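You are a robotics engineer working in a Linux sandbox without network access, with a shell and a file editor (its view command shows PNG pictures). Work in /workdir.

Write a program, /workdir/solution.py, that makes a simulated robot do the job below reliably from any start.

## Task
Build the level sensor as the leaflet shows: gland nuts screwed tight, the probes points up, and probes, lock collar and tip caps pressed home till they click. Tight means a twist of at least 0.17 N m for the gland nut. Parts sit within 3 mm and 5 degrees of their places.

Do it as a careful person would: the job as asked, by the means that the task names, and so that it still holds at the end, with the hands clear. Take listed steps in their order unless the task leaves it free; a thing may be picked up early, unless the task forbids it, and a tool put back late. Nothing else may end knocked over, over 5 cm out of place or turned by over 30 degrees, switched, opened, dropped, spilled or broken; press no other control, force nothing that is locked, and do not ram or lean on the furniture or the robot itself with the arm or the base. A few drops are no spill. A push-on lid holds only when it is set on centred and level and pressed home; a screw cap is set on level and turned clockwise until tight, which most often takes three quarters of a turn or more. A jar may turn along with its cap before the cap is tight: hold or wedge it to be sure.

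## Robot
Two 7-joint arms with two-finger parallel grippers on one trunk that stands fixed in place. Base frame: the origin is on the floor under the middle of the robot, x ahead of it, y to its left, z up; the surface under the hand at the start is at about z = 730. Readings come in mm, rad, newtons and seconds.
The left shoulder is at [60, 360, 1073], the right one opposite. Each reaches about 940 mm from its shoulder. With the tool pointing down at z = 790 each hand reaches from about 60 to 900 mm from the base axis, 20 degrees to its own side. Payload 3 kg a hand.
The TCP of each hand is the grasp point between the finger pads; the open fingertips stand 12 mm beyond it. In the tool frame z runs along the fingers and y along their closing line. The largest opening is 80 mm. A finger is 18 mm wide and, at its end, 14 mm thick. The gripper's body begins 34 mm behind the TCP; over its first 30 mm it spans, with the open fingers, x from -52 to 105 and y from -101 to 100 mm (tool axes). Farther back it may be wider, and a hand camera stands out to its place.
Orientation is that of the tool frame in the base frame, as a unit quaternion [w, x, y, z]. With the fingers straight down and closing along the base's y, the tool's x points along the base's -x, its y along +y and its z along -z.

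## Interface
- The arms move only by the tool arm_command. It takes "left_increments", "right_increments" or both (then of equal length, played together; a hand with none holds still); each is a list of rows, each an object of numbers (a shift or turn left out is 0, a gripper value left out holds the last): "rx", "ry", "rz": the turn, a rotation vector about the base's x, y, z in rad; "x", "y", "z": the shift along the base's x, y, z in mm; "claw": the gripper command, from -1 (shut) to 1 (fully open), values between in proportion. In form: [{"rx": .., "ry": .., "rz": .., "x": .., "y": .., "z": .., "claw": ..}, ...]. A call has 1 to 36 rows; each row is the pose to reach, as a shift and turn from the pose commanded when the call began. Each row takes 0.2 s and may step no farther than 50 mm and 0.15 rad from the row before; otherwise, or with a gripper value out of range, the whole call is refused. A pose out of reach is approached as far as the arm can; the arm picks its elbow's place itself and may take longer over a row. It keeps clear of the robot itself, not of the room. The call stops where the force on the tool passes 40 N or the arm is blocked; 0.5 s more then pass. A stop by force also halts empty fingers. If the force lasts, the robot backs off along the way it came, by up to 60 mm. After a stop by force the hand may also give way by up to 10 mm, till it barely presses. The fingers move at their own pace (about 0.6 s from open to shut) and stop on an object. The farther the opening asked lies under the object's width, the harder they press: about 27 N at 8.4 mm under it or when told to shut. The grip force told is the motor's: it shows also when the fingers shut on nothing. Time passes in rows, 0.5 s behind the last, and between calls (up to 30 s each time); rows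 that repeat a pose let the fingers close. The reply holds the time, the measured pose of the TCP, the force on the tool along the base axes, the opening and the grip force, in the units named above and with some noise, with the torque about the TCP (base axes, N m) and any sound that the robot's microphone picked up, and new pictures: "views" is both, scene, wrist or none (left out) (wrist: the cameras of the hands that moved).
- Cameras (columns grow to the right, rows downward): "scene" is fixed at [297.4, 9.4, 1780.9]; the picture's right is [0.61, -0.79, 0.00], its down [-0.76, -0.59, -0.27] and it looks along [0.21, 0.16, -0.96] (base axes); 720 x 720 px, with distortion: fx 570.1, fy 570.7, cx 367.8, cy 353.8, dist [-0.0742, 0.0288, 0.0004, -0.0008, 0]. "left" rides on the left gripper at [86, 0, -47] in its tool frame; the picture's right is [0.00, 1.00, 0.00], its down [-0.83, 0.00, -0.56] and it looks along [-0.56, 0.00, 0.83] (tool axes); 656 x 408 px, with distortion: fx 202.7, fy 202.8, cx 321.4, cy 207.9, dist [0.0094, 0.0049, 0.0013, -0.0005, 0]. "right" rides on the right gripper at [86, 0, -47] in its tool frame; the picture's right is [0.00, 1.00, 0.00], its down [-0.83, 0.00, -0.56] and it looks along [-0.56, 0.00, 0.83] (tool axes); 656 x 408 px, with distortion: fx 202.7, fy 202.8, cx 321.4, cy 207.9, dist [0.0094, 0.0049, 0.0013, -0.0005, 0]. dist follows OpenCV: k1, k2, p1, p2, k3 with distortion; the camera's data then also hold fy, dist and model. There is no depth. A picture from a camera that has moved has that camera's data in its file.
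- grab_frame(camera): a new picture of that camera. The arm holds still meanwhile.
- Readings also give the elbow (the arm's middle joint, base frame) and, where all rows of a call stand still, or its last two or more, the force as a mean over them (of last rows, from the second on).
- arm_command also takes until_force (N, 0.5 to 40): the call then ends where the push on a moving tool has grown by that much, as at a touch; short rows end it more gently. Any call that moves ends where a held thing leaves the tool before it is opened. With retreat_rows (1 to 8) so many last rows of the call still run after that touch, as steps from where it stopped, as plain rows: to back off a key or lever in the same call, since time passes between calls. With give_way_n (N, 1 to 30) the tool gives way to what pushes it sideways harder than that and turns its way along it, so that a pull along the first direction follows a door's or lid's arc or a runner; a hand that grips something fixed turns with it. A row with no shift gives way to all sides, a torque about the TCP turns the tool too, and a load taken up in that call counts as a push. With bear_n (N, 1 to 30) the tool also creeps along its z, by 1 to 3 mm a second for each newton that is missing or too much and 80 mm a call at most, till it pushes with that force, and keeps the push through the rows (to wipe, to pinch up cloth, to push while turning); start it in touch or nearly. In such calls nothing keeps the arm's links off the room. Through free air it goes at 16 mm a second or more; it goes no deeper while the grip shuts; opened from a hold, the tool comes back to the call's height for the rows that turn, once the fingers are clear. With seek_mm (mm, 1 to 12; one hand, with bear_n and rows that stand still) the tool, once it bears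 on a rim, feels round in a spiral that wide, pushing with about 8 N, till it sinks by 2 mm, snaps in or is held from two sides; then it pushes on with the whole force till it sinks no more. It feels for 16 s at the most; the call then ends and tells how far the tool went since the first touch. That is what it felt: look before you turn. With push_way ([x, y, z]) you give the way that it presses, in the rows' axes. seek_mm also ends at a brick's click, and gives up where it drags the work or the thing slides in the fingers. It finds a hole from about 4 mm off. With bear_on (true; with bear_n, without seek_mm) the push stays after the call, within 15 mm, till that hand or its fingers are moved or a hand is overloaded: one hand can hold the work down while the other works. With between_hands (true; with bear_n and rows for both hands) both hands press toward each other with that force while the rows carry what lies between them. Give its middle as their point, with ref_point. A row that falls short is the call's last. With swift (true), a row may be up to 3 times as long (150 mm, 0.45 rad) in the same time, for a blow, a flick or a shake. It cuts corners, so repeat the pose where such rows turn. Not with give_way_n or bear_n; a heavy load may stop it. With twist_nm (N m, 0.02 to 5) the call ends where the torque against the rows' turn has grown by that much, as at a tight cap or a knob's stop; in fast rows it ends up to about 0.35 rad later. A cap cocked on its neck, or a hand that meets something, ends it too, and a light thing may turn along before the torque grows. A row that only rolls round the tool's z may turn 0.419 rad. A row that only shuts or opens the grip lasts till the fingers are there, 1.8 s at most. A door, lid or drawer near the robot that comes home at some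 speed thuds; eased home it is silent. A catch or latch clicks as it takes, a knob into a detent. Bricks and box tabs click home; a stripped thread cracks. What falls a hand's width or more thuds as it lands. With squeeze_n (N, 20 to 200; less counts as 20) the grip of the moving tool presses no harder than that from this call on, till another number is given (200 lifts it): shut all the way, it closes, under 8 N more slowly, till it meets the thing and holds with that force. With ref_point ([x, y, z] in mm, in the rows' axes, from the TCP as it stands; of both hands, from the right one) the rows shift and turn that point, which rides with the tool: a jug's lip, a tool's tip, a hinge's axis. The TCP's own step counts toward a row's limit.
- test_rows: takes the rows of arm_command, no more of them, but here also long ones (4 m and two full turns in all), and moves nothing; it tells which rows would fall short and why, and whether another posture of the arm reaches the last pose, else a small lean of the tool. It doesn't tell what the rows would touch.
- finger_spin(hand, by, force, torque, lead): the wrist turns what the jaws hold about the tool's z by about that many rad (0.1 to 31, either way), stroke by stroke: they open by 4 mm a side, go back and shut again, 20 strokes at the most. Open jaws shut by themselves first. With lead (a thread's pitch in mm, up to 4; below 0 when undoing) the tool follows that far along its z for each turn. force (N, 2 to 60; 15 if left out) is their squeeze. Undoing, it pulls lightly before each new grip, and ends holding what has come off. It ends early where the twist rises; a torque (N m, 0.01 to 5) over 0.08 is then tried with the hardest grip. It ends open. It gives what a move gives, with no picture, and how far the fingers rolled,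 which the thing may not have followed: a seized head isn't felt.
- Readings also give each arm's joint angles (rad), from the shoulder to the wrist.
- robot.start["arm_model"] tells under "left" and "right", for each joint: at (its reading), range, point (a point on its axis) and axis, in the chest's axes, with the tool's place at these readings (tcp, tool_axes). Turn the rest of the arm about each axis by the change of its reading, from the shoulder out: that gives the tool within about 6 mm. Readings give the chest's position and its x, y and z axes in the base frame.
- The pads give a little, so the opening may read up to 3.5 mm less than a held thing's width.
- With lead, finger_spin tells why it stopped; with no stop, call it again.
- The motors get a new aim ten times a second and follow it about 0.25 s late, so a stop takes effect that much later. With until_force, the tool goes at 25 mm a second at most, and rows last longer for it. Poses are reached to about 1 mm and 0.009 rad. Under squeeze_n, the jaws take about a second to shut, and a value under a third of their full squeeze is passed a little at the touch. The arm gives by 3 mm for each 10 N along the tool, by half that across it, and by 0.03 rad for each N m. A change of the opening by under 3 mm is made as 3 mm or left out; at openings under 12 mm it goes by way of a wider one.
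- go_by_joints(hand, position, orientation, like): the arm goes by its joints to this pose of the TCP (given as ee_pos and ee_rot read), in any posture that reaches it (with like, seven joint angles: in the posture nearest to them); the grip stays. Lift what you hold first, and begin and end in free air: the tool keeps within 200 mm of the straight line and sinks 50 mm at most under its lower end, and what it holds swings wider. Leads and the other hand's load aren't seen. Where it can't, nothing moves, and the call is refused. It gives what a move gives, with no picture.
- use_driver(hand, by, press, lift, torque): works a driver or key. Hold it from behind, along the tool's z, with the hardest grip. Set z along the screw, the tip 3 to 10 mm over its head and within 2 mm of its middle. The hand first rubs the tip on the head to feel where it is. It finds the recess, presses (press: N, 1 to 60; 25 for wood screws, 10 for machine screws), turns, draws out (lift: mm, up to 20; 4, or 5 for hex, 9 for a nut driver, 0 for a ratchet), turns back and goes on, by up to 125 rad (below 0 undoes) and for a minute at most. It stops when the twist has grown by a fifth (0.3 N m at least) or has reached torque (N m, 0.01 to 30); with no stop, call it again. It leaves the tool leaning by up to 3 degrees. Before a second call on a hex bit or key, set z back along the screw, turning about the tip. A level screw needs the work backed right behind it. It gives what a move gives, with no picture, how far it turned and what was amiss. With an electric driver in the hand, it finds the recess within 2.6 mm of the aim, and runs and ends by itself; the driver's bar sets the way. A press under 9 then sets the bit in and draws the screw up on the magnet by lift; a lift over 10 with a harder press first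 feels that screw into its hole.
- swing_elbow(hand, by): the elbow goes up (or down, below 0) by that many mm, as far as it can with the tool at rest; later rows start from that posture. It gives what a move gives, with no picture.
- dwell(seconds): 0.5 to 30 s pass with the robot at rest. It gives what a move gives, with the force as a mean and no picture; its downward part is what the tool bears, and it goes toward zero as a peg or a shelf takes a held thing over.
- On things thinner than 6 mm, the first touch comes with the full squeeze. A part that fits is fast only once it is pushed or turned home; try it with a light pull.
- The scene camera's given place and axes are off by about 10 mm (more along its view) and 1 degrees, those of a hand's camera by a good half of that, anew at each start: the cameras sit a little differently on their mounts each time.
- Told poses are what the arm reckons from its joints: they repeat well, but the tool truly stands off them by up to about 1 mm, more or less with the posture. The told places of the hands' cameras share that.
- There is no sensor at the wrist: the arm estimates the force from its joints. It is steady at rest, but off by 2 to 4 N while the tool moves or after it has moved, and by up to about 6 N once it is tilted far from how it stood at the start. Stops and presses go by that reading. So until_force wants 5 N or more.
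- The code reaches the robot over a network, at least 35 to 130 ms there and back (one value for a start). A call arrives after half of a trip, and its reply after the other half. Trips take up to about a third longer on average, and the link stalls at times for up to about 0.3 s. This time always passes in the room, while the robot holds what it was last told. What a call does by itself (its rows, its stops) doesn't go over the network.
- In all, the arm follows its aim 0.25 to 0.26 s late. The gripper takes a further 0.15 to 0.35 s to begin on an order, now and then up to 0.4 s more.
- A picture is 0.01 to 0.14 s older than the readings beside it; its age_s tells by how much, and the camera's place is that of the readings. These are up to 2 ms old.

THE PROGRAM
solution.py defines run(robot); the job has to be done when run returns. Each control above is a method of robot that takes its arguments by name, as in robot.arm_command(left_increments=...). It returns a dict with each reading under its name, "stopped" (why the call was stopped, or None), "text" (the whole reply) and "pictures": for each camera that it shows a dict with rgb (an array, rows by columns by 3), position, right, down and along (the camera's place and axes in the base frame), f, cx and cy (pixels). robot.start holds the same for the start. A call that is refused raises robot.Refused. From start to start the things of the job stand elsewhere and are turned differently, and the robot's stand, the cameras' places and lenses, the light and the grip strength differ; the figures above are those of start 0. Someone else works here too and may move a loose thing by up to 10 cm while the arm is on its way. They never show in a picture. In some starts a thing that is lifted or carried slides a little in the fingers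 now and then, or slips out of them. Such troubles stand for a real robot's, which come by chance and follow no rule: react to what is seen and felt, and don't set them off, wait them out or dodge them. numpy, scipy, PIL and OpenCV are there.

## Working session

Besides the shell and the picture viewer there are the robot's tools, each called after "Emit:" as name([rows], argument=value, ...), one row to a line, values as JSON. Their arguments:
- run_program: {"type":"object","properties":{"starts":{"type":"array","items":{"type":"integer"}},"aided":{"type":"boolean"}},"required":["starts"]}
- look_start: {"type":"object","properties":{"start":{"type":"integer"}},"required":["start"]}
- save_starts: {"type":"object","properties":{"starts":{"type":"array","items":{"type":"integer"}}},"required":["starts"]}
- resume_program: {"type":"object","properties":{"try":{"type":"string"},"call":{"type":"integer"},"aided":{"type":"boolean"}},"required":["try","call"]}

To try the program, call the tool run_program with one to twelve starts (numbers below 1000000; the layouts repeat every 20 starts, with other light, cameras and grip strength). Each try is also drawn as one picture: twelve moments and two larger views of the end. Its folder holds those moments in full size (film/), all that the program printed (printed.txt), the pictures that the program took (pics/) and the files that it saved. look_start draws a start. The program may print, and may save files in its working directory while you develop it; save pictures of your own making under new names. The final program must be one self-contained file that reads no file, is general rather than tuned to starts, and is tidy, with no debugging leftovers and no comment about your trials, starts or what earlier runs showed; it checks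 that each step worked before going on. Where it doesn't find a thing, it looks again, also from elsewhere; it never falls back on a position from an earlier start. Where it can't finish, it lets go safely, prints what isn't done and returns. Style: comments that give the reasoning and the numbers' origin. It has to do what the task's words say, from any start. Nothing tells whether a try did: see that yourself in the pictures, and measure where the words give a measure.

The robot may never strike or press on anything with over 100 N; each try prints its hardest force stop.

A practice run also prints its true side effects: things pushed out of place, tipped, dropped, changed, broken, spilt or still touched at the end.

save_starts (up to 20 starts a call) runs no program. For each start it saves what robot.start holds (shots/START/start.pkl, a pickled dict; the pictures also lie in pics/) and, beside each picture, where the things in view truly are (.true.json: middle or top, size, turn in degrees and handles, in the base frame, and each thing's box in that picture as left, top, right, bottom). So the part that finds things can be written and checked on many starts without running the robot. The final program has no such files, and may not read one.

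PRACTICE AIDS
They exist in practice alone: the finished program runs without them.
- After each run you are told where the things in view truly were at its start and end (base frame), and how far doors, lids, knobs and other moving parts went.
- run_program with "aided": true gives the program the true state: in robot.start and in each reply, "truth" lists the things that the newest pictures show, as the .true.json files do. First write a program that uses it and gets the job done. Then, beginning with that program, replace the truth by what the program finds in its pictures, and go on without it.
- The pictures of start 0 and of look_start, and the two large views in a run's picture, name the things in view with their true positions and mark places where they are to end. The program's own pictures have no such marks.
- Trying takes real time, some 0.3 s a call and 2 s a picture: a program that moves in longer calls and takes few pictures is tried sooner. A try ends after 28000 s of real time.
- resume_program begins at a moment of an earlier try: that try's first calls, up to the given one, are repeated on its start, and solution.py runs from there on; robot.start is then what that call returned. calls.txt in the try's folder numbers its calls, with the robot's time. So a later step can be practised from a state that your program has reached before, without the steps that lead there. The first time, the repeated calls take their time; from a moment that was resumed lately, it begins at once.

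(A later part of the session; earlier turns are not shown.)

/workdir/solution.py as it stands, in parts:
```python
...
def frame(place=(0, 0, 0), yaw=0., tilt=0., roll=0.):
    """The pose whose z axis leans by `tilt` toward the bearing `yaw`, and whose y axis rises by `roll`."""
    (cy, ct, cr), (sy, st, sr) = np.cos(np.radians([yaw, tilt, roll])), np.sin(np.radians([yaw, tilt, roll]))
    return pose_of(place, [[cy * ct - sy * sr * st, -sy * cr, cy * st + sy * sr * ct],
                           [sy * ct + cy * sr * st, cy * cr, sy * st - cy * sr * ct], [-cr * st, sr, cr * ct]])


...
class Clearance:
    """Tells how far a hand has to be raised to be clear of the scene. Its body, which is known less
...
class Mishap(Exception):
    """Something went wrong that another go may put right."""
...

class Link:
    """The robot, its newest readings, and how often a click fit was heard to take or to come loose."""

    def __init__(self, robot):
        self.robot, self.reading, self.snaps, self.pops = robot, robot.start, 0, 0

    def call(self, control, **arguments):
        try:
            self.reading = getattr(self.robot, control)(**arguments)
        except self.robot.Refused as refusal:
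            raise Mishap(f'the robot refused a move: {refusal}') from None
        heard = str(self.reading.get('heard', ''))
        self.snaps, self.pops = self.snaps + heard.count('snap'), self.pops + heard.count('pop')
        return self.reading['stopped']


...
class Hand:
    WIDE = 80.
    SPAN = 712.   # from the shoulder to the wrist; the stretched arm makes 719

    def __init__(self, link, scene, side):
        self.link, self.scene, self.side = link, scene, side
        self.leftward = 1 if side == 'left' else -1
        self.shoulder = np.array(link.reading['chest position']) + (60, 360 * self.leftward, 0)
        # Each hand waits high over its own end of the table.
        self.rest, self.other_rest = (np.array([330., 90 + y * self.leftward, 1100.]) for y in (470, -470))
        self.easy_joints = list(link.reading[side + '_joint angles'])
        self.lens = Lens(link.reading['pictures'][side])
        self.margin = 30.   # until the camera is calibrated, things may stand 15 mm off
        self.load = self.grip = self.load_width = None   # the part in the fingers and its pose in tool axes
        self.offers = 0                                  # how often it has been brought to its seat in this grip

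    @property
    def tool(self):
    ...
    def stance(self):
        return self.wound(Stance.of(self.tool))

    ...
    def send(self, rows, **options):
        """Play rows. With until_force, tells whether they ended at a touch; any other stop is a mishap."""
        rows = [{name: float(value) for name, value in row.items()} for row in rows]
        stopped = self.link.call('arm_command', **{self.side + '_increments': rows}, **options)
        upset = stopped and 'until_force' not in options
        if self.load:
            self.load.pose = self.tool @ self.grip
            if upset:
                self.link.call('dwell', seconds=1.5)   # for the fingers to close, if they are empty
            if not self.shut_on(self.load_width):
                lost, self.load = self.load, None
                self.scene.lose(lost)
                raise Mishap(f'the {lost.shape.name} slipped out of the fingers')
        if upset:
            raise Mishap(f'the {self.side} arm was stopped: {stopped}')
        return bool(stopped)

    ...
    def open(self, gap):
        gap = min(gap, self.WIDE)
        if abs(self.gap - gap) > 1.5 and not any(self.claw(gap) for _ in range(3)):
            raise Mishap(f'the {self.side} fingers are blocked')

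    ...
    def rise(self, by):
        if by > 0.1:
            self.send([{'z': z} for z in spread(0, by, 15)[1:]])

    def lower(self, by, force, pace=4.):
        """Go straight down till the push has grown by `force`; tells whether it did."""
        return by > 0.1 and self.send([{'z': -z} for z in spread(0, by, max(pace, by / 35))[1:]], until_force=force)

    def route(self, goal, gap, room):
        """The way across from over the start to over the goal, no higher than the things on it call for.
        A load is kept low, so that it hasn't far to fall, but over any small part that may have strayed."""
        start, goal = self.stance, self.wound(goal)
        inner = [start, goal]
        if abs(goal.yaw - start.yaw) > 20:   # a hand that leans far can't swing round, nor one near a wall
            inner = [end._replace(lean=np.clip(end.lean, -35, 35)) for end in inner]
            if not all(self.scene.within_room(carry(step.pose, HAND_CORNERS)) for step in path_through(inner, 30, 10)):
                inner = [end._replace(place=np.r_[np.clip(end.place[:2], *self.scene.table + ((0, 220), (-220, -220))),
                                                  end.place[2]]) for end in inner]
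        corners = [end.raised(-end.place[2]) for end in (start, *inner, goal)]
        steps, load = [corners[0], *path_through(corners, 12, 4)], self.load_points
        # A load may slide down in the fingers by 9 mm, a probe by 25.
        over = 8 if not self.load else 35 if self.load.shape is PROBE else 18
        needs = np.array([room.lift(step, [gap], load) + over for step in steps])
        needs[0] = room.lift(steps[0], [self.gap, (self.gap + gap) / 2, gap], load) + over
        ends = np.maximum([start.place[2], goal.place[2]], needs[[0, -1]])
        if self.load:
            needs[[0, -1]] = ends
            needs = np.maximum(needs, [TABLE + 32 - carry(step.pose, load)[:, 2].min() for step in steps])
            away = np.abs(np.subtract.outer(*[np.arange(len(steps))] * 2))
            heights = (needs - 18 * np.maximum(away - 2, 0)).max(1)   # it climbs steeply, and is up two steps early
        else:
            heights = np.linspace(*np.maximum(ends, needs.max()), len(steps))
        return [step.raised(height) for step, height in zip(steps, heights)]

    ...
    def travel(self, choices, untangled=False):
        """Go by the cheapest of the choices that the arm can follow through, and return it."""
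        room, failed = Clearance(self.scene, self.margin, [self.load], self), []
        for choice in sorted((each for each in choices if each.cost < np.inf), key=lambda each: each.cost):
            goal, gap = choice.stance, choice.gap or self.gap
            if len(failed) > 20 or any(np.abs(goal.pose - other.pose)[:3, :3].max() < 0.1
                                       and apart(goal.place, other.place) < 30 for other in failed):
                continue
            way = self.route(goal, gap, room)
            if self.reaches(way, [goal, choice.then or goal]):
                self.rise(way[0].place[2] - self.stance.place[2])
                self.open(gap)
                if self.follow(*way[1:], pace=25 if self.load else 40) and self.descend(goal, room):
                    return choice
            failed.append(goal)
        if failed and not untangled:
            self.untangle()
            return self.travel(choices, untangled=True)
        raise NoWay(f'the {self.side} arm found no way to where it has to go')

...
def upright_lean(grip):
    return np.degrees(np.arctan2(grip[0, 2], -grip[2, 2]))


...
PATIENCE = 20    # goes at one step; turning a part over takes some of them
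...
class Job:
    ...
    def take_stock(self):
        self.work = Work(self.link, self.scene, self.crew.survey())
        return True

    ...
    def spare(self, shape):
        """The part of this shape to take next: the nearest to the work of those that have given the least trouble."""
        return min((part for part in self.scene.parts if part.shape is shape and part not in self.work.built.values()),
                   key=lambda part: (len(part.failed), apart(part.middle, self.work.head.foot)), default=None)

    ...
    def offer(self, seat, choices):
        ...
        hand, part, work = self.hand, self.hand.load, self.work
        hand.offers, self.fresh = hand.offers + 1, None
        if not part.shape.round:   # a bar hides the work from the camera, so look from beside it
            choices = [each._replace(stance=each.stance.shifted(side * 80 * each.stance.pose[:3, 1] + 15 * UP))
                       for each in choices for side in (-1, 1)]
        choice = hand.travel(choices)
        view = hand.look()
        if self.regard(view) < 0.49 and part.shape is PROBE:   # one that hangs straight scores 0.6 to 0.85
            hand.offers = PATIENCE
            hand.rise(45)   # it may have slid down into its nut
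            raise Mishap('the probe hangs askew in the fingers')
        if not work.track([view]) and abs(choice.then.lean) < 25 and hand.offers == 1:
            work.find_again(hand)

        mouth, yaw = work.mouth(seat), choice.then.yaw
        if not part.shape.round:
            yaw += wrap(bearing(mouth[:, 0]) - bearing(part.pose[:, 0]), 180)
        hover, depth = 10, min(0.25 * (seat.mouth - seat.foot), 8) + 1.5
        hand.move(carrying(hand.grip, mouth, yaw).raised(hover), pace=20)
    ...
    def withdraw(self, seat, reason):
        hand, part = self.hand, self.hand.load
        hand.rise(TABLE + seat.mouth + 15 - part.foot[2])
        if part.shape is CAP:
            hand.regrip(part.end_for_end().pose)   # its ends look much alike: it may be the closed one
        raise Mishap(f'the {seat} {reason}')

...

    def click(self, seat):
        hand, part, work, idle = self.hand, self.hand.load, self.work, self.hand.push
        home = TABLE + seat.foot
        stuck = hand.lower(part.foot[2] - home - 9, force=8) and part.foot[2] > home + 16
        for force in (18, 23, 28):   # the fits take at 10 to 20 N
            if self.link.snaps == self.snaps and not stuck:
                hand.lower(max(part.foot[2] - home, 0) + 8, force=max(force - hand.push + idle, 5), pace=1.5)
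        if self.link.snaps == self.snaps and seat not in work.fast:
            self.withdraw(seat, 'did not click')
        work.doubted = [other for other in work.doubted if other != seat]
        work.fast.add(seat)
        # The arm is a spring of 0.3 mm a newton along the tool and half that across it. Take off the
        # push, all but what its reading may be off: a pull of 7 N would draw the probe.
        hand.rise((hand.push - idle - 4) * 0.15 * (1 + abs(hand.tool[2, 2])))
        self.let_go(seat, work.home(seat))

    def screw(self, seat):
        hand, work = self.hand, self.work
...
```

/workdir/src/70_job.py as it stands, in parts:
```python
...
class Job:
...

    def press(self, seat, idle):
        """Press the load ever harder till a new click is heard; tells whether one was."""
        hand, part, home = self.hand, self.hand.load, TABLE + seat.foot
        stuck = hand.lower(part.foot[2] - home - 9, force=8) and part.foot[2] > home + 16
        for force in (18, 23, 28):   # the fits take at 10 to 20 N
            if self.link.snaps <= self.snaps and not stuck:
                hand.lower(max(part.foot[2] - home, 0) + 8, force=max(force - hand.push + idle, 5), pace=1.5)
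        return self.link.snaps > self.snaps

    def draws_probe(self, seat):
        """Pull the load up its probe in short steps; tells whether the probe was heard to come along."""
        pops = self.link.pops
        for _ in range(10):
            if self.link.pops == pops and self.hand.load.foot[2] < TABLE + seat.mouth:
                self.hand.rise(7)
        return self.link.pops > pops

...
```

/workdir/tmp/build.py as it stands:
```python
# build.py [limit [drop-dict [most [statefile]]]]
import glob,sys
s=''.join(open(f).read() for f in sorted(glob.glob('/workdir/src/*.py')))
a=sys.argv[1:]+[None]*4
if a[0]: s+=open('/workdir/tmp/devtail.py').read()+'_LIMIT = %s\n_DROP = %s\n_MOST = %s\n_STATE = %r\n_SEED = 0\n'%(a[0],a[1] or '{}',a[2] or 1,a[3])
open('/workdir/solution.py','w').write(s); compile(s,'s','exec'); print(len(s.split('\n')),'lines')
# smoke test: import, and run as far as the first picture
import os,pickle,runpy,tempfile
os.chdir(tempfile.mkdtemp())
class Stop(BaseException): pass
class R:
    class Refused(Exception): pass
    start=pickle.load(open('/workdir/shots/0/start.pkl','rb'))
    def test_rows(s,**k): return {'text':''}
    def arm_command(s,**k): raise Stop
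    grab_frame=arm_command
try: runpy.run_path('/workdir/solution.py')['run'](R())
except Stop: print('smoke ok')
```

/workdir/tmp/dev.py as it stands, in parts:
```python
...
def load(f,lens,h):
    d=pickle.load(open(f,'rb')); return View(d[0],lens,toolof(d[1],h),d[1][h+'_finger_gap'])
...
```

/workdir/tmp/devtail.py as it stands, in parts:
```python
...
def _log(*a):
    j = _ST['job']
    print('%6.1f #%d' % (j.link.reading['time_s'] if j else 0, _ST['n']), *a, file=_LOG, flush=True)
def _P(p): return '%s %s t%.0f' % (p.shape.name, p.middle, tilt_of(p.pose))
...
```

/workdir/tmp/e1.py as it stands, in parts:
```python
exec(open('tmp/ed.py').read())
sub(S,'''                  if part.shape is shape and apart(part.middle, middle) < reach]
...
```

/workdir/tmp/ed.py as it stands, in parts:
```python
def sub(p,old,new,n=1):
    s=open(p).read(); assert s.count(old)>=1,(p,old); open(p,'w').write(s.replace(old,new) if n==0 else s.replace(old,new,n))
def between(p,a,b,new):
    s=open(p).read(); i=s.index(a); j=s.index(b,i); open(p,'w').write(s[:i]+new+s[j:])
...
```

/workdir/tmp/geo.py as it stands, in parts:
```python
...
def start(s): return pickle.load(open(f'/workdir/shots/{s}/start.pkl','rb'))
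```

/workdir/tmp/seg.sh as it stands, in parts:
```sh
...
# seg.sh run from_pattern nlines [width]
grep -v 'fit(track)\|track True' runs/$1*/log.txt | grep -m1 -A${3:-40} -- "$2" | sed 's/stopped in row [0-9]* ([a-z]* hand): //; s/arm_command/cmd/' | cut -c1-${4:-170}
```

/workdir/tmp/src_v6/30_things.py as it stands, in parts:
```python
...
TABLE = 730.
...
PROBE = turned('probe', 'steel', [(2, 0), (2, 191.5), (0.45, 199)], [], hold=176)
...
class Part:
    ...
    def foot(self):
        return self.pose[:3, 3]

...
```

View /workdir/tmp/a.png

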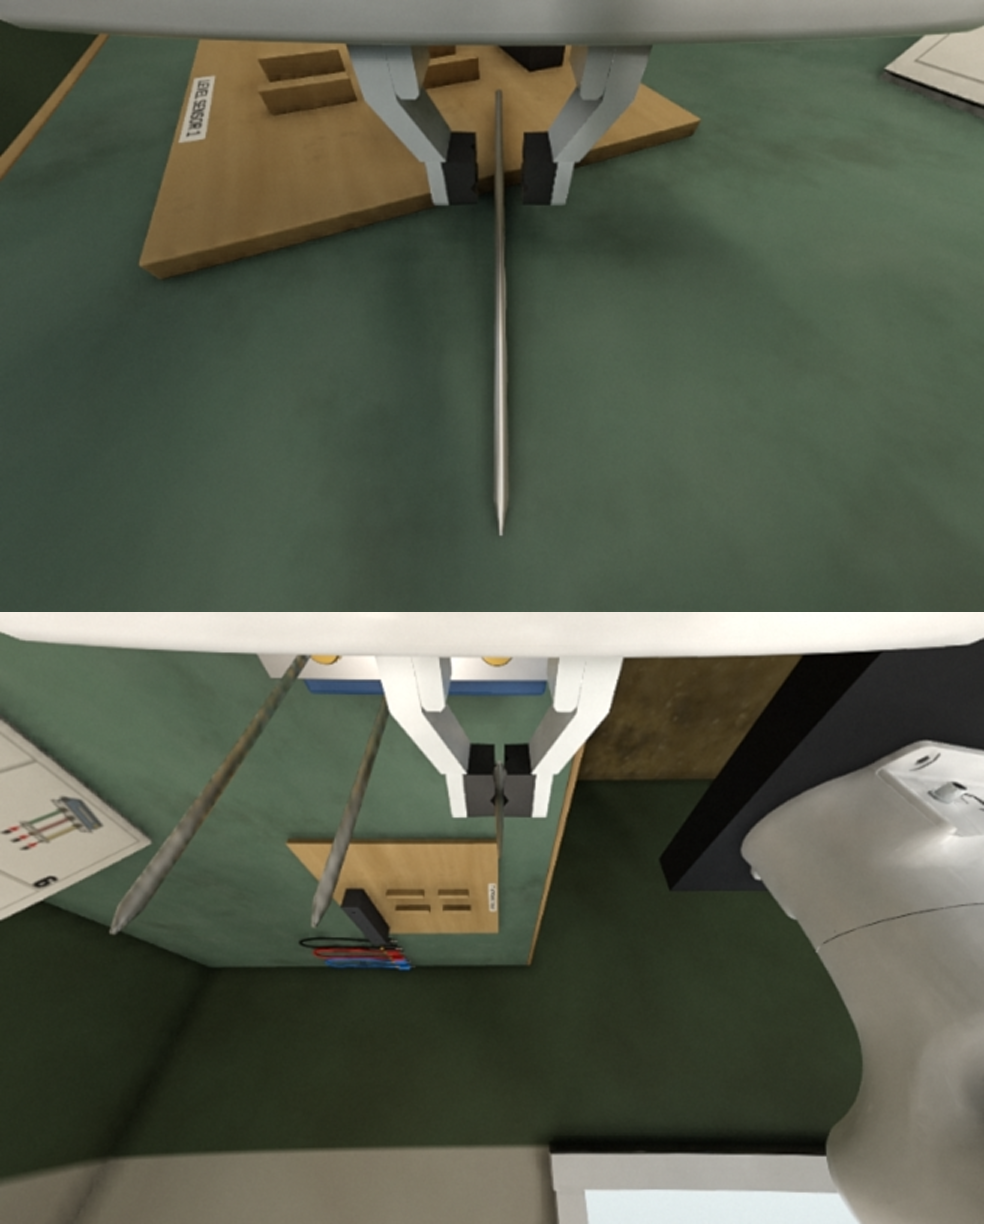

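View /workdir/runs/032_start111/film.png

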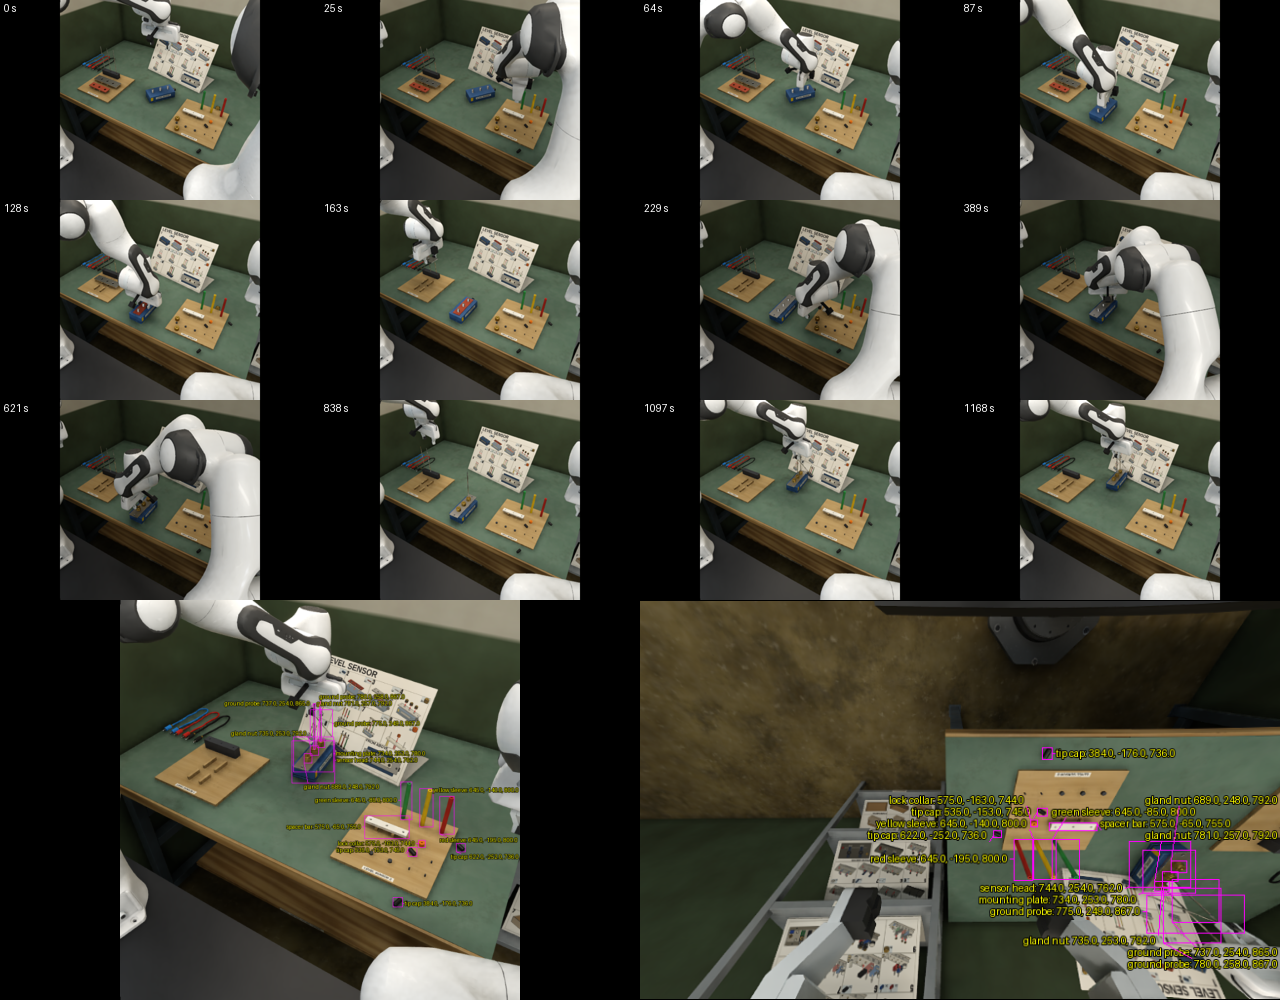

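```bash
cd /workdir && python - <<'E'
exec(open('tmp/ed.py').read())
sub(H, '''class Link:''', '''class Stopped(Mishap):
    """The arm has run into something."""

    weight = 4


class Link:''')
sub(H, '''        self.offers = 0                                  # how often it has been brought to its seat in this grip
''', '''        self.offers = 0                                  # how often it has been brought to its seat in this grip
        self.floor = 0.   # the least height for the next way across, when something unforeseen may catch
''')
sub(H, '''            raise Mishap(f'the {self.side} arm was stopped: {stopped}')
''', '''            self.floor = min(self.stance.place[2] + 120, self.ALOFT)
            raise Stopped(f'the {self.side} arm was stopped: {stopped}')
''')
sub(H, '''    SPAN = 712.   # from the shoulder to the wrist; the stretched arm makes 719
''', '''    SPAN = 712.           # from the shoulder to the wrist; the stretched arm makes 719
    ALOFT = TABLE + 450   # from here even a probe that hangs by its end clears the work
''')
sub(H, "        ends = np.maximum([start.place[2], goal.place[2]], needs[[0, -1]])\n",
       "        needs = np.maximum(needs, floor)\n        ends = np.maximum([start.place[2], goal.place[2]], needs[[0, -1]])\n")
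sub(H, "    def route(self, goal, gap, room):", "    def route(self, goal, gap, room, floor):")
sub(H, "            way = self.route(goal, gap, room)\n", "            way = self.route(goal, gap, room, floor)\n")
sub(H, '''        room, failed = Clearance(self.scene, self.margin, [self.load], self), []
''', '''        room, failed = Clearance(self.scene, self.margin, [self.load], self), []
        floor, self.floor = self.floor, 0.
''')
sub(J, '''            hand.offers = PATIENCE
            hand.rise(45)   # it may have slid down into its nut
''', '''            hand.offers, hand.floor = PATIENCE, Hand.ALOFT
''')
between(J, "    def press(self, seat, idle):", "    def draws_probe(self, seat):", '''    def press(self, seat, idle):
        """Press the load ever harder till a new click is heard."""
        hand = self.hand
        for force in (18, 23, 28):   # the fits take at 10 to 20 N
            if self.link.snaps <= self.snaps:
                depth = max(hand.load.foot[2] - TABLE - seat.foot, 0) + 8
                hand.lower(depth, force=max(force - hand.push + idle, 5), pace=1.5)

''')
between(J, "    def click(self, seat):", "        # The arm is a spring of 0.3", '''    def click(self, seat):
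        hand, part, work, idle = self.hand, self.hand.load, self.work, self.hand.push
        home = TABLE + seat.foot
        stuck = hand.lower(part.foot[2] - home - 9, force=8) and part.foot[2] > home + 16
        if not stuck:
            self.press(seat, idle)
        if self.link.snaps == self.snaps and seat not in work.fast:
            if part.shape is PROBE or not self.draws_probe(seat):
                self.withdraw(seat, 'did not click')
            # It is held askew. Once let go it rights itself, and can be taken anew.
            print(f'Trying again: the {seat} has jammed on its probe.')
            self.snaps += 1   # the next click is the probe's, as it goes back in
            self.press(seat, idle)
        if self.link.snaps > self.snaps or seat in work.fast:
            work.doubted = [other for other in work.doubted if other != seat]
            work.fast.add(seat)
''')
E
grep -n "route(" src/*.py tmp/dev.py; grep -n "^PROBE\|Seat(" src/30_things.py; awk 'length>120' src/*.py; sed -n '586,596p' runs/032_start111/calls.txt
python tmp/build.py 8 "{}" 1 /workdir/runs/032_start111/state07.pkl && cat >> solution.py <<'E'

_build = Job.build
def _b(s):
    s.take_stock(); Job.take_stock = lambda s: True
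    h = s.crew.hand = s.crew.hands[0]; p = s.spare(PROBE)
    h.load, h.load_width, h.offers = p, 3., 0
    h.grip = frame((-98.4, 0, -4), tilt=180 - 94); p.pose = h.tool @ h.grip
    _log('held', _P(p), upright_lean(h.grip))
    _build(s)
Job.build = _b
E
```

```text
src/50_hand.py:216:    def route(self, goal, gap, room, floor):
src/50_hand.py:257:            way = self.route(goal, gap, room, floor)
57:PROBE = turned('probe', 'steel', [(2, 0), (2, 191.5), (0.45, 199)], [], hold=176)
80:class Seat(namedtuple('Seat', 'shape stud foot mouth fastening')):
92:SEATS = ([Seat(GASKET, 0, 44, 64, 'lay'), Seat(PLATE, 0, 48, 64, 'lay')]
93:         + [Seat(NUT, stud, 53, 64, 'screw') for stud in STUDS]
94:         + [Seat(PROBE, stud, 35.5, 71, 'click') for stud in STUDS]
95:         + [Seat(SLEEVES[colour], stud, 71, 234.5, 'lay')
97:         + [Seat(SPACER, 0, 193, 234.5, 'lay'), Seat(COLLAR, 0, 203, 234.5, 'click')]
98:         + [Seat(CAP, stud, 219.5, 234.5, 'click') for stud in STUDS])
586 1058.5 s arm_command
587 1059.7 s arm_command
588 1059.8 s test_rows
589 1062.0 s arm_command
590 1069.6 s arm_command
591 1070.7 s arm_command
592 1070.8 s grab_frame
593 1072.0 s arm_command
594 1072.5 s test_rows
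595 1077.6 s arm_command
596 1079.7 s dwell
2393 lines
smoke ok
```

```bash
cd /workdir && sed -i 's/h.load, h.load_width, h.offers = p, 3., 0/h.load, h.load_width, h.offers = p, 4., 0/' solution.py
```

```text
(no output)
```

Emit:
resume_program(try="032_start111", call=591, aided=true)

```text
start 111: the program crashed; ended at 1071 s after 0 calls; force stops 1, the hardest at 40 N; side effects: lp rod2 is still touched; picture: runs/033_start111/film.png
truly, at the start (base frame, mm): sensor head middle [639.0, 162.0, 762.0], turned -38.0 degrees; flange gasket middle [493.0, 515.0, 753.0], turned -90.0 degrees; mounting plate middle [565.0, 515.0, 753.0], turned -90.0 degrees; yellow sleeve middle [645.0, -140.0, 800.0], turned -90.0 degrees; red sleeve middle [645.0, -195.0, 800.0], turned -90.0 degrees; green sleeve middle [645.0, -85.0, 800.0], turned -90.0 degrees; spacer bar middle [575.0, -65.0, 755.0], turned -90.0 degrees; gland nut middle [506.0, -7.0, 748.0], turned -37.0 degrees; ground probe middle [639.0, 600.0, 842.0], turned -90.0 degrees; tip cap middle [535.0, -153.0, 745.0], turned -30.0 degrees; gland nut middle [446.0, -34.0, 748.0], turned 112.0 degrees; ground probe middle [639.0, 550.0, 842.0], turned -90.0 degrees; tip cap middle [384.0, -176.0, 736.0], turned 162.0 degrees; gland nut middle [695.0, -161.0, 744.0], turned -21.0 degrees; ground probe middle [639.0, 500.0, 842.0], turned -90.0 degrees; tip cap middle [622.0, -252.0, 736.0], turned 153.0 degrees
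truly, at the end (base frame, mm): sensor head middle [480.0, 174.0, 762.0], turned 0.0 degrees; flange gasket middle [470.0, 174.0, 776.0], turned 1.0 degrees; mounting plate middle [470.0, 174.0, 780.0], turned 0.0 degrees; yellow sleeve middle [645.0, -140.0, 800.0], turned -90.0 degrees; red sleeve middle [645.0, -195.0, 800.0], turned -90.0 degrees; green sleeve middle [645.0, -85.0, 800.0], turned -90.0 degrees; spacer bar middle [575.0, -65.0, 755.0], turned -90.0 degrees; gland nut middle [517.0, 174.0, 792.0], turned -6.0 degrees; ground probe middle [470.0, 174.0, 865.0], turned -160.0 degrees; tip cap middle [535.0, -153.0, 745.0], turned -30.0 degrees; ground probe middle [423.0, 240.0, 871.0], turned 123.0 degrees; tip cap middle [384.0, -176.0, 736.0], turned 162.0 degrees; gland nut middle [425.0, 174.0, 792.0], turned -150.0 degrees; ground probe middle [517.0, 174.0, 867.0], turned -148.0 degrees; tip cap middle [622.0, -252.0, 736.0], turned 153.0 degrees; lock collar middle [575.0, -163.0, 744.0], turned -90.0 degrees
Traceback (most recent call last):
  File "solution.py", line 2380, in run
    _ST['rd'] = _rd.Random(int(abs(robot.start['pictures']['scene']['rgb'].astype(float).sum())) + _SEED)
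                                   ~~~~~~~~~~~~~~~~~~~~~~~^^^^^^^^^
KeyError: 'scene'
```

```bash
cd /workdir; cp solution.py tmp/dev_111.py; cp tmp/final_028.py solution.py; grep -v "test:\|fit(\|plan \|track " runs/033_start111/log.txt | cut -c1-170 | sed 's/stopped in row/r/; s/arm_command//; s/(the readings.*//' | head -70
```

```text
(no output)
```

```bash
cd /workdir && sed -i "s/_ST\['rd'\] = _rd.Random(.*/_ST['rd'] = _rd.Random(1)/" tmp/dev_111.py && cp tmp/dev_111.py solution.py
uptime; nproc
```

```text
 02:24:26 up 19:47,  0 users,  load average: 0.05, 0.03, 0.02
2
```

Emit:
resume_program(try="032_start111", call=591, aided=true)

```text
start 111: the program ran to its end; ended at 1275 s after 159 calls; force stops 0; side effects: none; picture: runs/034_start111/film.png
truly, at the start (base frame, mm): sensor head middle [639.0, 162.0, 762.0], turned -38.0 degrees; flange gasket middle [493.0, 515.0, 753.0], turned -90.0 degrees; mounting plate middle [565.0, 515.0, 753.0], turned -90.0 degrees; yellow sleeve middle [645.0, -140.0, 800.0], turned -90.0 degrees; red sleeve middle [645.0, -195.0, 800.0], turned -90.0 degrees; green sleeve middle [645.0, -85.0, 800.0], turned -90.0 degrees; spacer bar middle [575.0, -65.0, 755.0], turned -90.0 degrees; gland nut middle [506.0, -7.0, 748.0], turned -37.0 degrees; ground probe middle [639.0, 600.0, 842.0], turned -90.0 degrees; tip cap middle [535.0, -153.0, 745.0], turned -30.0 degrees; gland nut middle [446.0, -34.0, 748.0], turned 112.0 degrees; ground probe middle [639.0, 550.0, 842.0], turned -90.0 degrees; tip cap middle [384.0, -176.0, 736.0], turned 162.0 degrees; gland nut middle [695.0, -161.0, 744.0], turned -21.0 degrees; ground probe middle [639.0, 500.0, 842.0], turned -90.0 degrees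; tip cap middle [622.0, -252.0, 736.0], turned 153.0 degrees
truly, at the end (base frame, mm): sensor head middle [480.0, 174.0, 762.0], turned 0.0 degrees; flange gasket middle [470.0, 174.0, 776.0], turned 1.0 degrees; mounting plate middle [470.0, 174.0, 780.0], turned 0.0 degrees; yellow sleeve middle [645.0, -140.0, 800.0], turned -90.0 degrees; red sleeve middle [645.0, -195.0, 800.0], turned -90.0 degrees; green sleeve middle [645.0, -85.0, 800.0], turned -90.0 degrees; spacer bar middle [575.0, -65.0, 755.0], turned -90.0 degrees; gland nut middle [517.0, 174.0, 792.0], turned -6.0 degrees; ground probe middle [470.0, 174.0, 865.0], turned -160.0 degrees; tip cap middle [535.0, -153.0, 745.0], turned -30.0 degrees; gland nut middle [471.0, 174.0, 792.0], turned 144.0 degrees; ground probe middle [425.0, 173.0, 865.0], turned 107.0 degrees; tip cap middle [384.0, -176.0, 736.0], turned 162.0 degrees; gland nut middle [425.0, 174.0, 792.0], turned -150.0 degrees; ground probe middle [517.0, 174.0, 867.0], turned -148.0 degrees; tip cap middle [622.0, -252.0, 736.0], turned 153.0 degrees
Trying again: the probe hangs askew in the fingers.
Trying again: the probe is not where it was.
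The level sensor is built.
```

```bash
cd /workdir; cp tmp/final_028.py solution.py; grep -v "test:\|fit(\|plan \|track " runs/034_start111/log.txt | cut -c1-170 | sed 's/stopped in row/r/; s/arm_command//; s/(the readings.*//' | head -70
```

```text
1070.7 #2 held probe [424.2 173.2 912.6] t0 94.0
1070.7 #2 STATE 7
1070.7 #2 == probe on the outer stud go 0 
1070.7 #2   offer 
1074.2 #7   look v001 left [423.6 170.3 912.4] -90 94 q [ 0.4  0.8  0.6  1.9 -1.   2.3 -0.2]
1074.2 #7   regard steady 0.04 z 0.00 free 0.00 dfoot [-0.   0.3  0.3] dlean -0.0 err [-46.1  -0.6  48.5] truetilt 0
1074.2 #7 MISHAP in offer the probe hangs askew in the fingers
1074.2 #7 == probe on the outer stud go 1 
1074.2 #7   set_down 
1089.1 #14     swing_elbow 0 [712.0, 238.1, 1001.8] [-1.0, 1.5, 1.4] 3.0 None  
1091.8 #16     swing_elbow 0 [711.9, 239.0, 942.6] [0.2, 1.6, -0.4] 3.0 None  
1094.4 #18     swing_elbow 0 [712.4, 238.3, 883.4] [-0.1, 1.1, 0.9] 3.0 None  
1097.0 #20     swing_elbow 0 [712.4, 239.4, 825.0] [0.4, 3.2, 1.1] 3.0 None  
1099.6 #22      6 [712.0, 238.3, 742.3] [1.0, 2.7, 1.7] 2.8 r 10 (left hand): TOUCH  
1103.2 #23   release [712.  238.4 742.3] -30 4
1103.2 #23 == probe on the outer stud go 2 
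1110.7 #28   look v002 left [ 491.8  160.7 1019.7] -30 -0 q [ 0.  -0.2  0.4  2.4  0.1  0.9 -0.1]
1113.9 #31   look v003 left [ 464.   149.9 1019.8] -105 0 q [ 0.2 -0.2  0.3  2.4  0.1  0.9 -1.4]
1113.9 #31   found_in None clicks 2 0
1119.8 #35   look v004 left [704.5 214.5 832.5] -105 -0 q [ 0.1  0.7  0.2  1.8 -0.1  0.7 -1.5]
1123.9 #39   look v005 left [732.9 227.  831.1] -30 0 q [ 0.3  0.7 -0.1  1.6  0.1  0.8 -0.4]
1127.0 #42   look v006 left [728.3 257.1 831. ] 45 0 q [ 0.4  0.7 -0.3  1.7  0.3  0.8  0.8]
1127.0 #42   best 0.29 probe [718.4 233.9 732. ] t90 err [-54.6  30.9   0. ] truetilt 90
1127.0 #42 MISHAP in build_in the probe is not where it was
1127.0 #42 == probe on the outer stud go 3 
1127.0 #42   search probe [711.2 239.1 739.2] t90 
1131.2 #46   look v007 left [ 400.5  420.  1110.4] 0 -0 q [ 0.3 -0.7 -0.4  2.6 -0.3  1.3  0.1]
1133.5 #49   look v008 right [ 399.4 -130.2 1109.3] 0 -0 q [ 0.5 -0.5  0.1  2.4  0.   1.2  0.6]
1139.2 #54   look v009 left [735.3 239.1 979.2] 0 -0 q [ 0.5  0.5 -0.4  1.6  0.2  1.1  0. ]
1142.3 #57   look v010 left [718.4 214.6 979.9] -75 0 q [ 0.3  0.5 -0.2  1.7  0.1  1.  -1.1]
1145.5 #60   look v011 left [689.7 227.1 979.8] -150 -0 q [ 0.2  0.4  0.   1.8 -0.   1.  -2.4]
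1153.0 #63   look v012 left [717.2 262.7 979.4] 75 0 q [ 0.6  0.5 -0.6  1.7  0.3  1.   1.3]
1153.0 #63   best 0.70 probe [751.7 214.5 732. ] t90 err [-21.3  11.5   0. ] truetilt 90
1153.0 #63   best 0.56 probe [730.6 226.5 732. ] t90 err [-42.4  23.5   0. ] truetilt 90
1153.0 #63   best 0.81 probe [773.3 202.5 736. ] t90 err [ 0.3 -0.5  4. ] truetilt 90
1153.0 #63   best 0.19 probe [605.2  32.4 802. ] t50 err [  88.2 -141.6  -65. ] truetilt 0
1153.0 #63   best 0.41 probe [494.8 175.6 823.8] t65 err [ 24.8   1.6 -41.2] truetilt 0
1153.0 #63   best 0.67 probe [517.  173.8 871.5] t0 err [ 0.  -0.2  4.5] truetilt 0
1153.0 #63   best 0.62 probe [470.2 173.  871.5] t0 err [ 0.2 -1.   6.5] truetilt 0
1158.9 #67   look v013 left [798.  202.7 818.9] -0 0 q [ 0.4  1.  -0.2  1.2  0.2  1.   0.1]
1167.4 #72   look v014 left [751.5 190.3 819.1] -150 -0 q [ 0.1  0.8  0.2  1.5 -0.2  0.8 -2.3]
1171.8 #76   look v015 left [768.4 221.9 852.4] -75 -0 q [ 0.2  0.8 -0.   1.5  0.   0.9 -1.1]
1171.8 #76   best 0.56 probe [775.  201.1 734.4] t90 err [ 2.  -1.9  2.4] truetilt 90
1174.8 #80   look v016 left [695.1 226.8 832.9] -75 0 q [ 0.2  0.6 -0.   1.8  0.   0.7 -1.1]
1177.9 #83   look v017 left [713.3 249.4 833.1] -0 -0 q [ 0.4  0.7 -0.3  1.8  0.2  0.7  0. ]
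1181.2 #87   look v018 left [793.1 152.2 815.3] -0 0 q [ 0.4  1.  -0.2  1.2  0.2  1.   0.2]
1190.2 #92   look v019 left [791.8 152.  915.9] -180 -0 q [ 0.1  0.9  0.2  1.2 -0.2  1.1 -2.8]
1190.2 #92   ends 0.96 probe [771.5 203.  734.4] t90 err [-1.5  0.   2.4] truetilt 90 flip
1194.4 #96   look v020 left [ 444.5  173.4 1019.1] -180 0 q [ 0.1 -0.3  0.4  2.5  0.1  0.9 -2.8]
1197.6 #99   look v021 left [ 464.1  149.7 1019.2] -105 0 q [-0.1 -0.2  0.5  2.4  0.2  0.9 -1.5]
1197.6 #99   found_in None clicks 2 0
1197.6 #99   pick probe [771.5 203.  734.4] t90 
1203.5 #103     swing_elbow 0 [756.3, 211.5, 985.1] [0.4, 2.9, 1.3] 16.1 None  
1205.9 #105     swing_elbow 0 [756.6, 211.3, 930.6] [-0.2, 2.1, 3.3] 16.1 None  
1208.3 #107     swing_elbow 0 [756.0, 211.6, 874.1] [-1.0, 1.4, -1.5] 16.1 None  
1210.8 #109     swing_elbow 0 [756.2, 211.3, 819.5] [0.5, 1.4, 1.2] 16.1 None  
1213.5 #111   look v022 left [756.1 212.5 765.5] -29 0 q [ 0.2  0.9  0.   1.5 -0.   0.7 -0.3]
1219.6 #116   take probe [772.5 202.6 734.4] t90 left gap 2.5 stance [757.2 211.  741.7] -29 0 0 grip [-117.     0.     7.2] up 90
1219.6 #116   offer 
1229.6 #121   look v023 left [424.  166.4 929.8] -90 90 q [ 0.7  0.6  0.2  2.  -0.8  2.1 -0.3]
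1229.6 #121   regard steady 0.63 z 0.00 free 0.00 dfoot [-0.  -0.7  0.3] dlean 0.1 err [ 0.3 -2.8  0.4] truetilt 1
1233.6 #126      6 [425.9, 164.1, 918.2] [-1.8, 7.5, 4.6] 2.5 r 7 (left hand): TOUCH  
1239.3 #131      6 [425.8, 166.2, 918.2] [-2.7, 5.3, 4.6] 2.5 r 4 (left hand): TOUCH  
1244.3 #136      6 [424.8, 165.7, 918.2] [-0.8, 5.4, 3.8] 2.5 r 3 (left hand): TOUCH  
1249.1 #141      6 [424.6, 163.2, 917.5] [-1.0, 7.0, 4.5] 2.5 r 4 (left hand): TOUCH  
1256.0 #146   click 
1257.4 #148      20.0 [425.5, 161.9, 883.1] [-1.8, 8.2, 3.4] 2.5 r 12 (left hand): TOUCH snap 
1261.4 #149   release [425.5 161.8 883.1] -90 90
1261.4 #149 == probe on the outer stud go 4 
1268.7 #154   look v024 left [ 469.7  148.  1019.7] -90 0 q [ 0.4 -0.2  0.1  2.4  0.   0.9 -1.1]
```

```bash
cd /workdir && python tmp/build.py && cp solution.py tmp/final_035.py && diff tmp/final_028.py solution.py; python -m pyflakes solution.py 2>&1 | head; ls runs | sed 's/.*start//' | sort -nu | tr '\n' ' ' | tail -c 200
```

```text
2243 lines
smoke ok
899a900,905
> class Stopped(Mishap):
>     """The arm has run into something."""
> 
>     weight = 4
> 
> 
923c929,930
<     SPAN = 712.   # from the shoulder to the wrist; the stretched arm makes 719
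---
>     SPAN = 712.           # from the shoulder to the wrist; the stretched arm makes 719
>     ALOFT = TABLE + 450   # from here even a probe that hangs by its end clears the work
935a943
>         self.floor = 0.   # the least height for the next way across, when something unforeseen may catch
1023c1031,1032
<             raise Mishap(f'the {self.side} arm was stopped: {stopped}')
---
>             self.floor = min(self.stance.place[2] + 120, self.ALOFT)
>             raise Stopped(f'the {self.side} arm was stopped: {stopped}')
1086c1095
<     def route(self, goal, gap, room):
---
>     def route(self, goal, gap, room, floor):
1101a1111
>         needs = np.maximum(needs, floor)
1119a1130
>         floor, self.floor = self.floor, 0.
1125c1136
<             way = self.route(goal, gap, room)
---
>             way = self.route(goal, gap, room, floor)
1671c1682
<         self.snaps = 0      # how many clicks had been heard when this go began
---
>         self.snaps = 0      # how many clicks are accounted for in this go
2089,2090c2100
<             hand.offers = PATIENCE
<             hand.rise(45)   # it may have slid down into its nut
---
>             hand.offers, hand.floor = PATIENCE, Hand.ALOFT
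2137a2148,2163
>     def press(self, seat, idle):
>         """Press the load ever harder till a new click is heard."""
>         hand = self.hand
>         for force in (18, 23, 28):   # the fits take at 10 to 20 N
>             if self.link.snaps <= self.snaps:
>                 depth = max(hand.load.foot[2] - TABLE - seat.foot, 0) + 8
>                 hand.lower(depth, force=max(force - hand.push + idle, 5), pace=1.5)
> 
>     def draws_probe(self, seat):
>         """Pull the load up its probe in short steps; tells whether the probe was heard to come along."""
>         pops = self.link.pops
>         for _ in range(10):
>             if self.link.pops == pops and self.hand.load.foot[2] < TABLE + seat.mouth:
>                 self.hand.rise(7)
>         return self.link.pops > pops
> 
2142,2144c2168,2169
<         for force in (18, 23, 28):   # the fits take at 10 to 20 N
<             if self.link.snaps == self.snaps and not stuck:
<                 hand.lower(max(part.foot[2] - home, 0) + 8, force=max(force - hand.push + idle, 5), pace=1.5)
---
>         if not stuck:
>             self.press(seat, idle)
2146,2148c2171,2179
<             self.withdraw(seat, 'did not click')
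<         work.doubted = [other for other in work.doubted if other != seat]
<         work.fast.add(seat)
---
>             if part.shape is PROBE or not self.draws_probe(seat):
>                 self.withdraw(seat, 'did not click')
>             # It is held askew. Once let go it rights itself, and can be taken anew.
>             print(f'Trying again: the {seat} has jammed on its probe.')
>             self.snaps += 1   # the next click is the probe's, as it goes back in
>             self.press(seat, idle)
>         if self.link.snaps > self.snaps or seat in work.fast:
>             work.doubted = [other for other in work.doubted if other != seat]
>             work.fast.add(seat)
python3.13: No module named pyflakes
 71 72 73 74 75 76 77 78 79 80 81 82 83 84 85 86 87 88 89 90 91 92 93 94 95 96 97 98 99 100 101 102 103 104 105 106 107 108 109 110 111 112 113 114 115 116 117 118 119 120 121 122 123 203 205 217 219 
```

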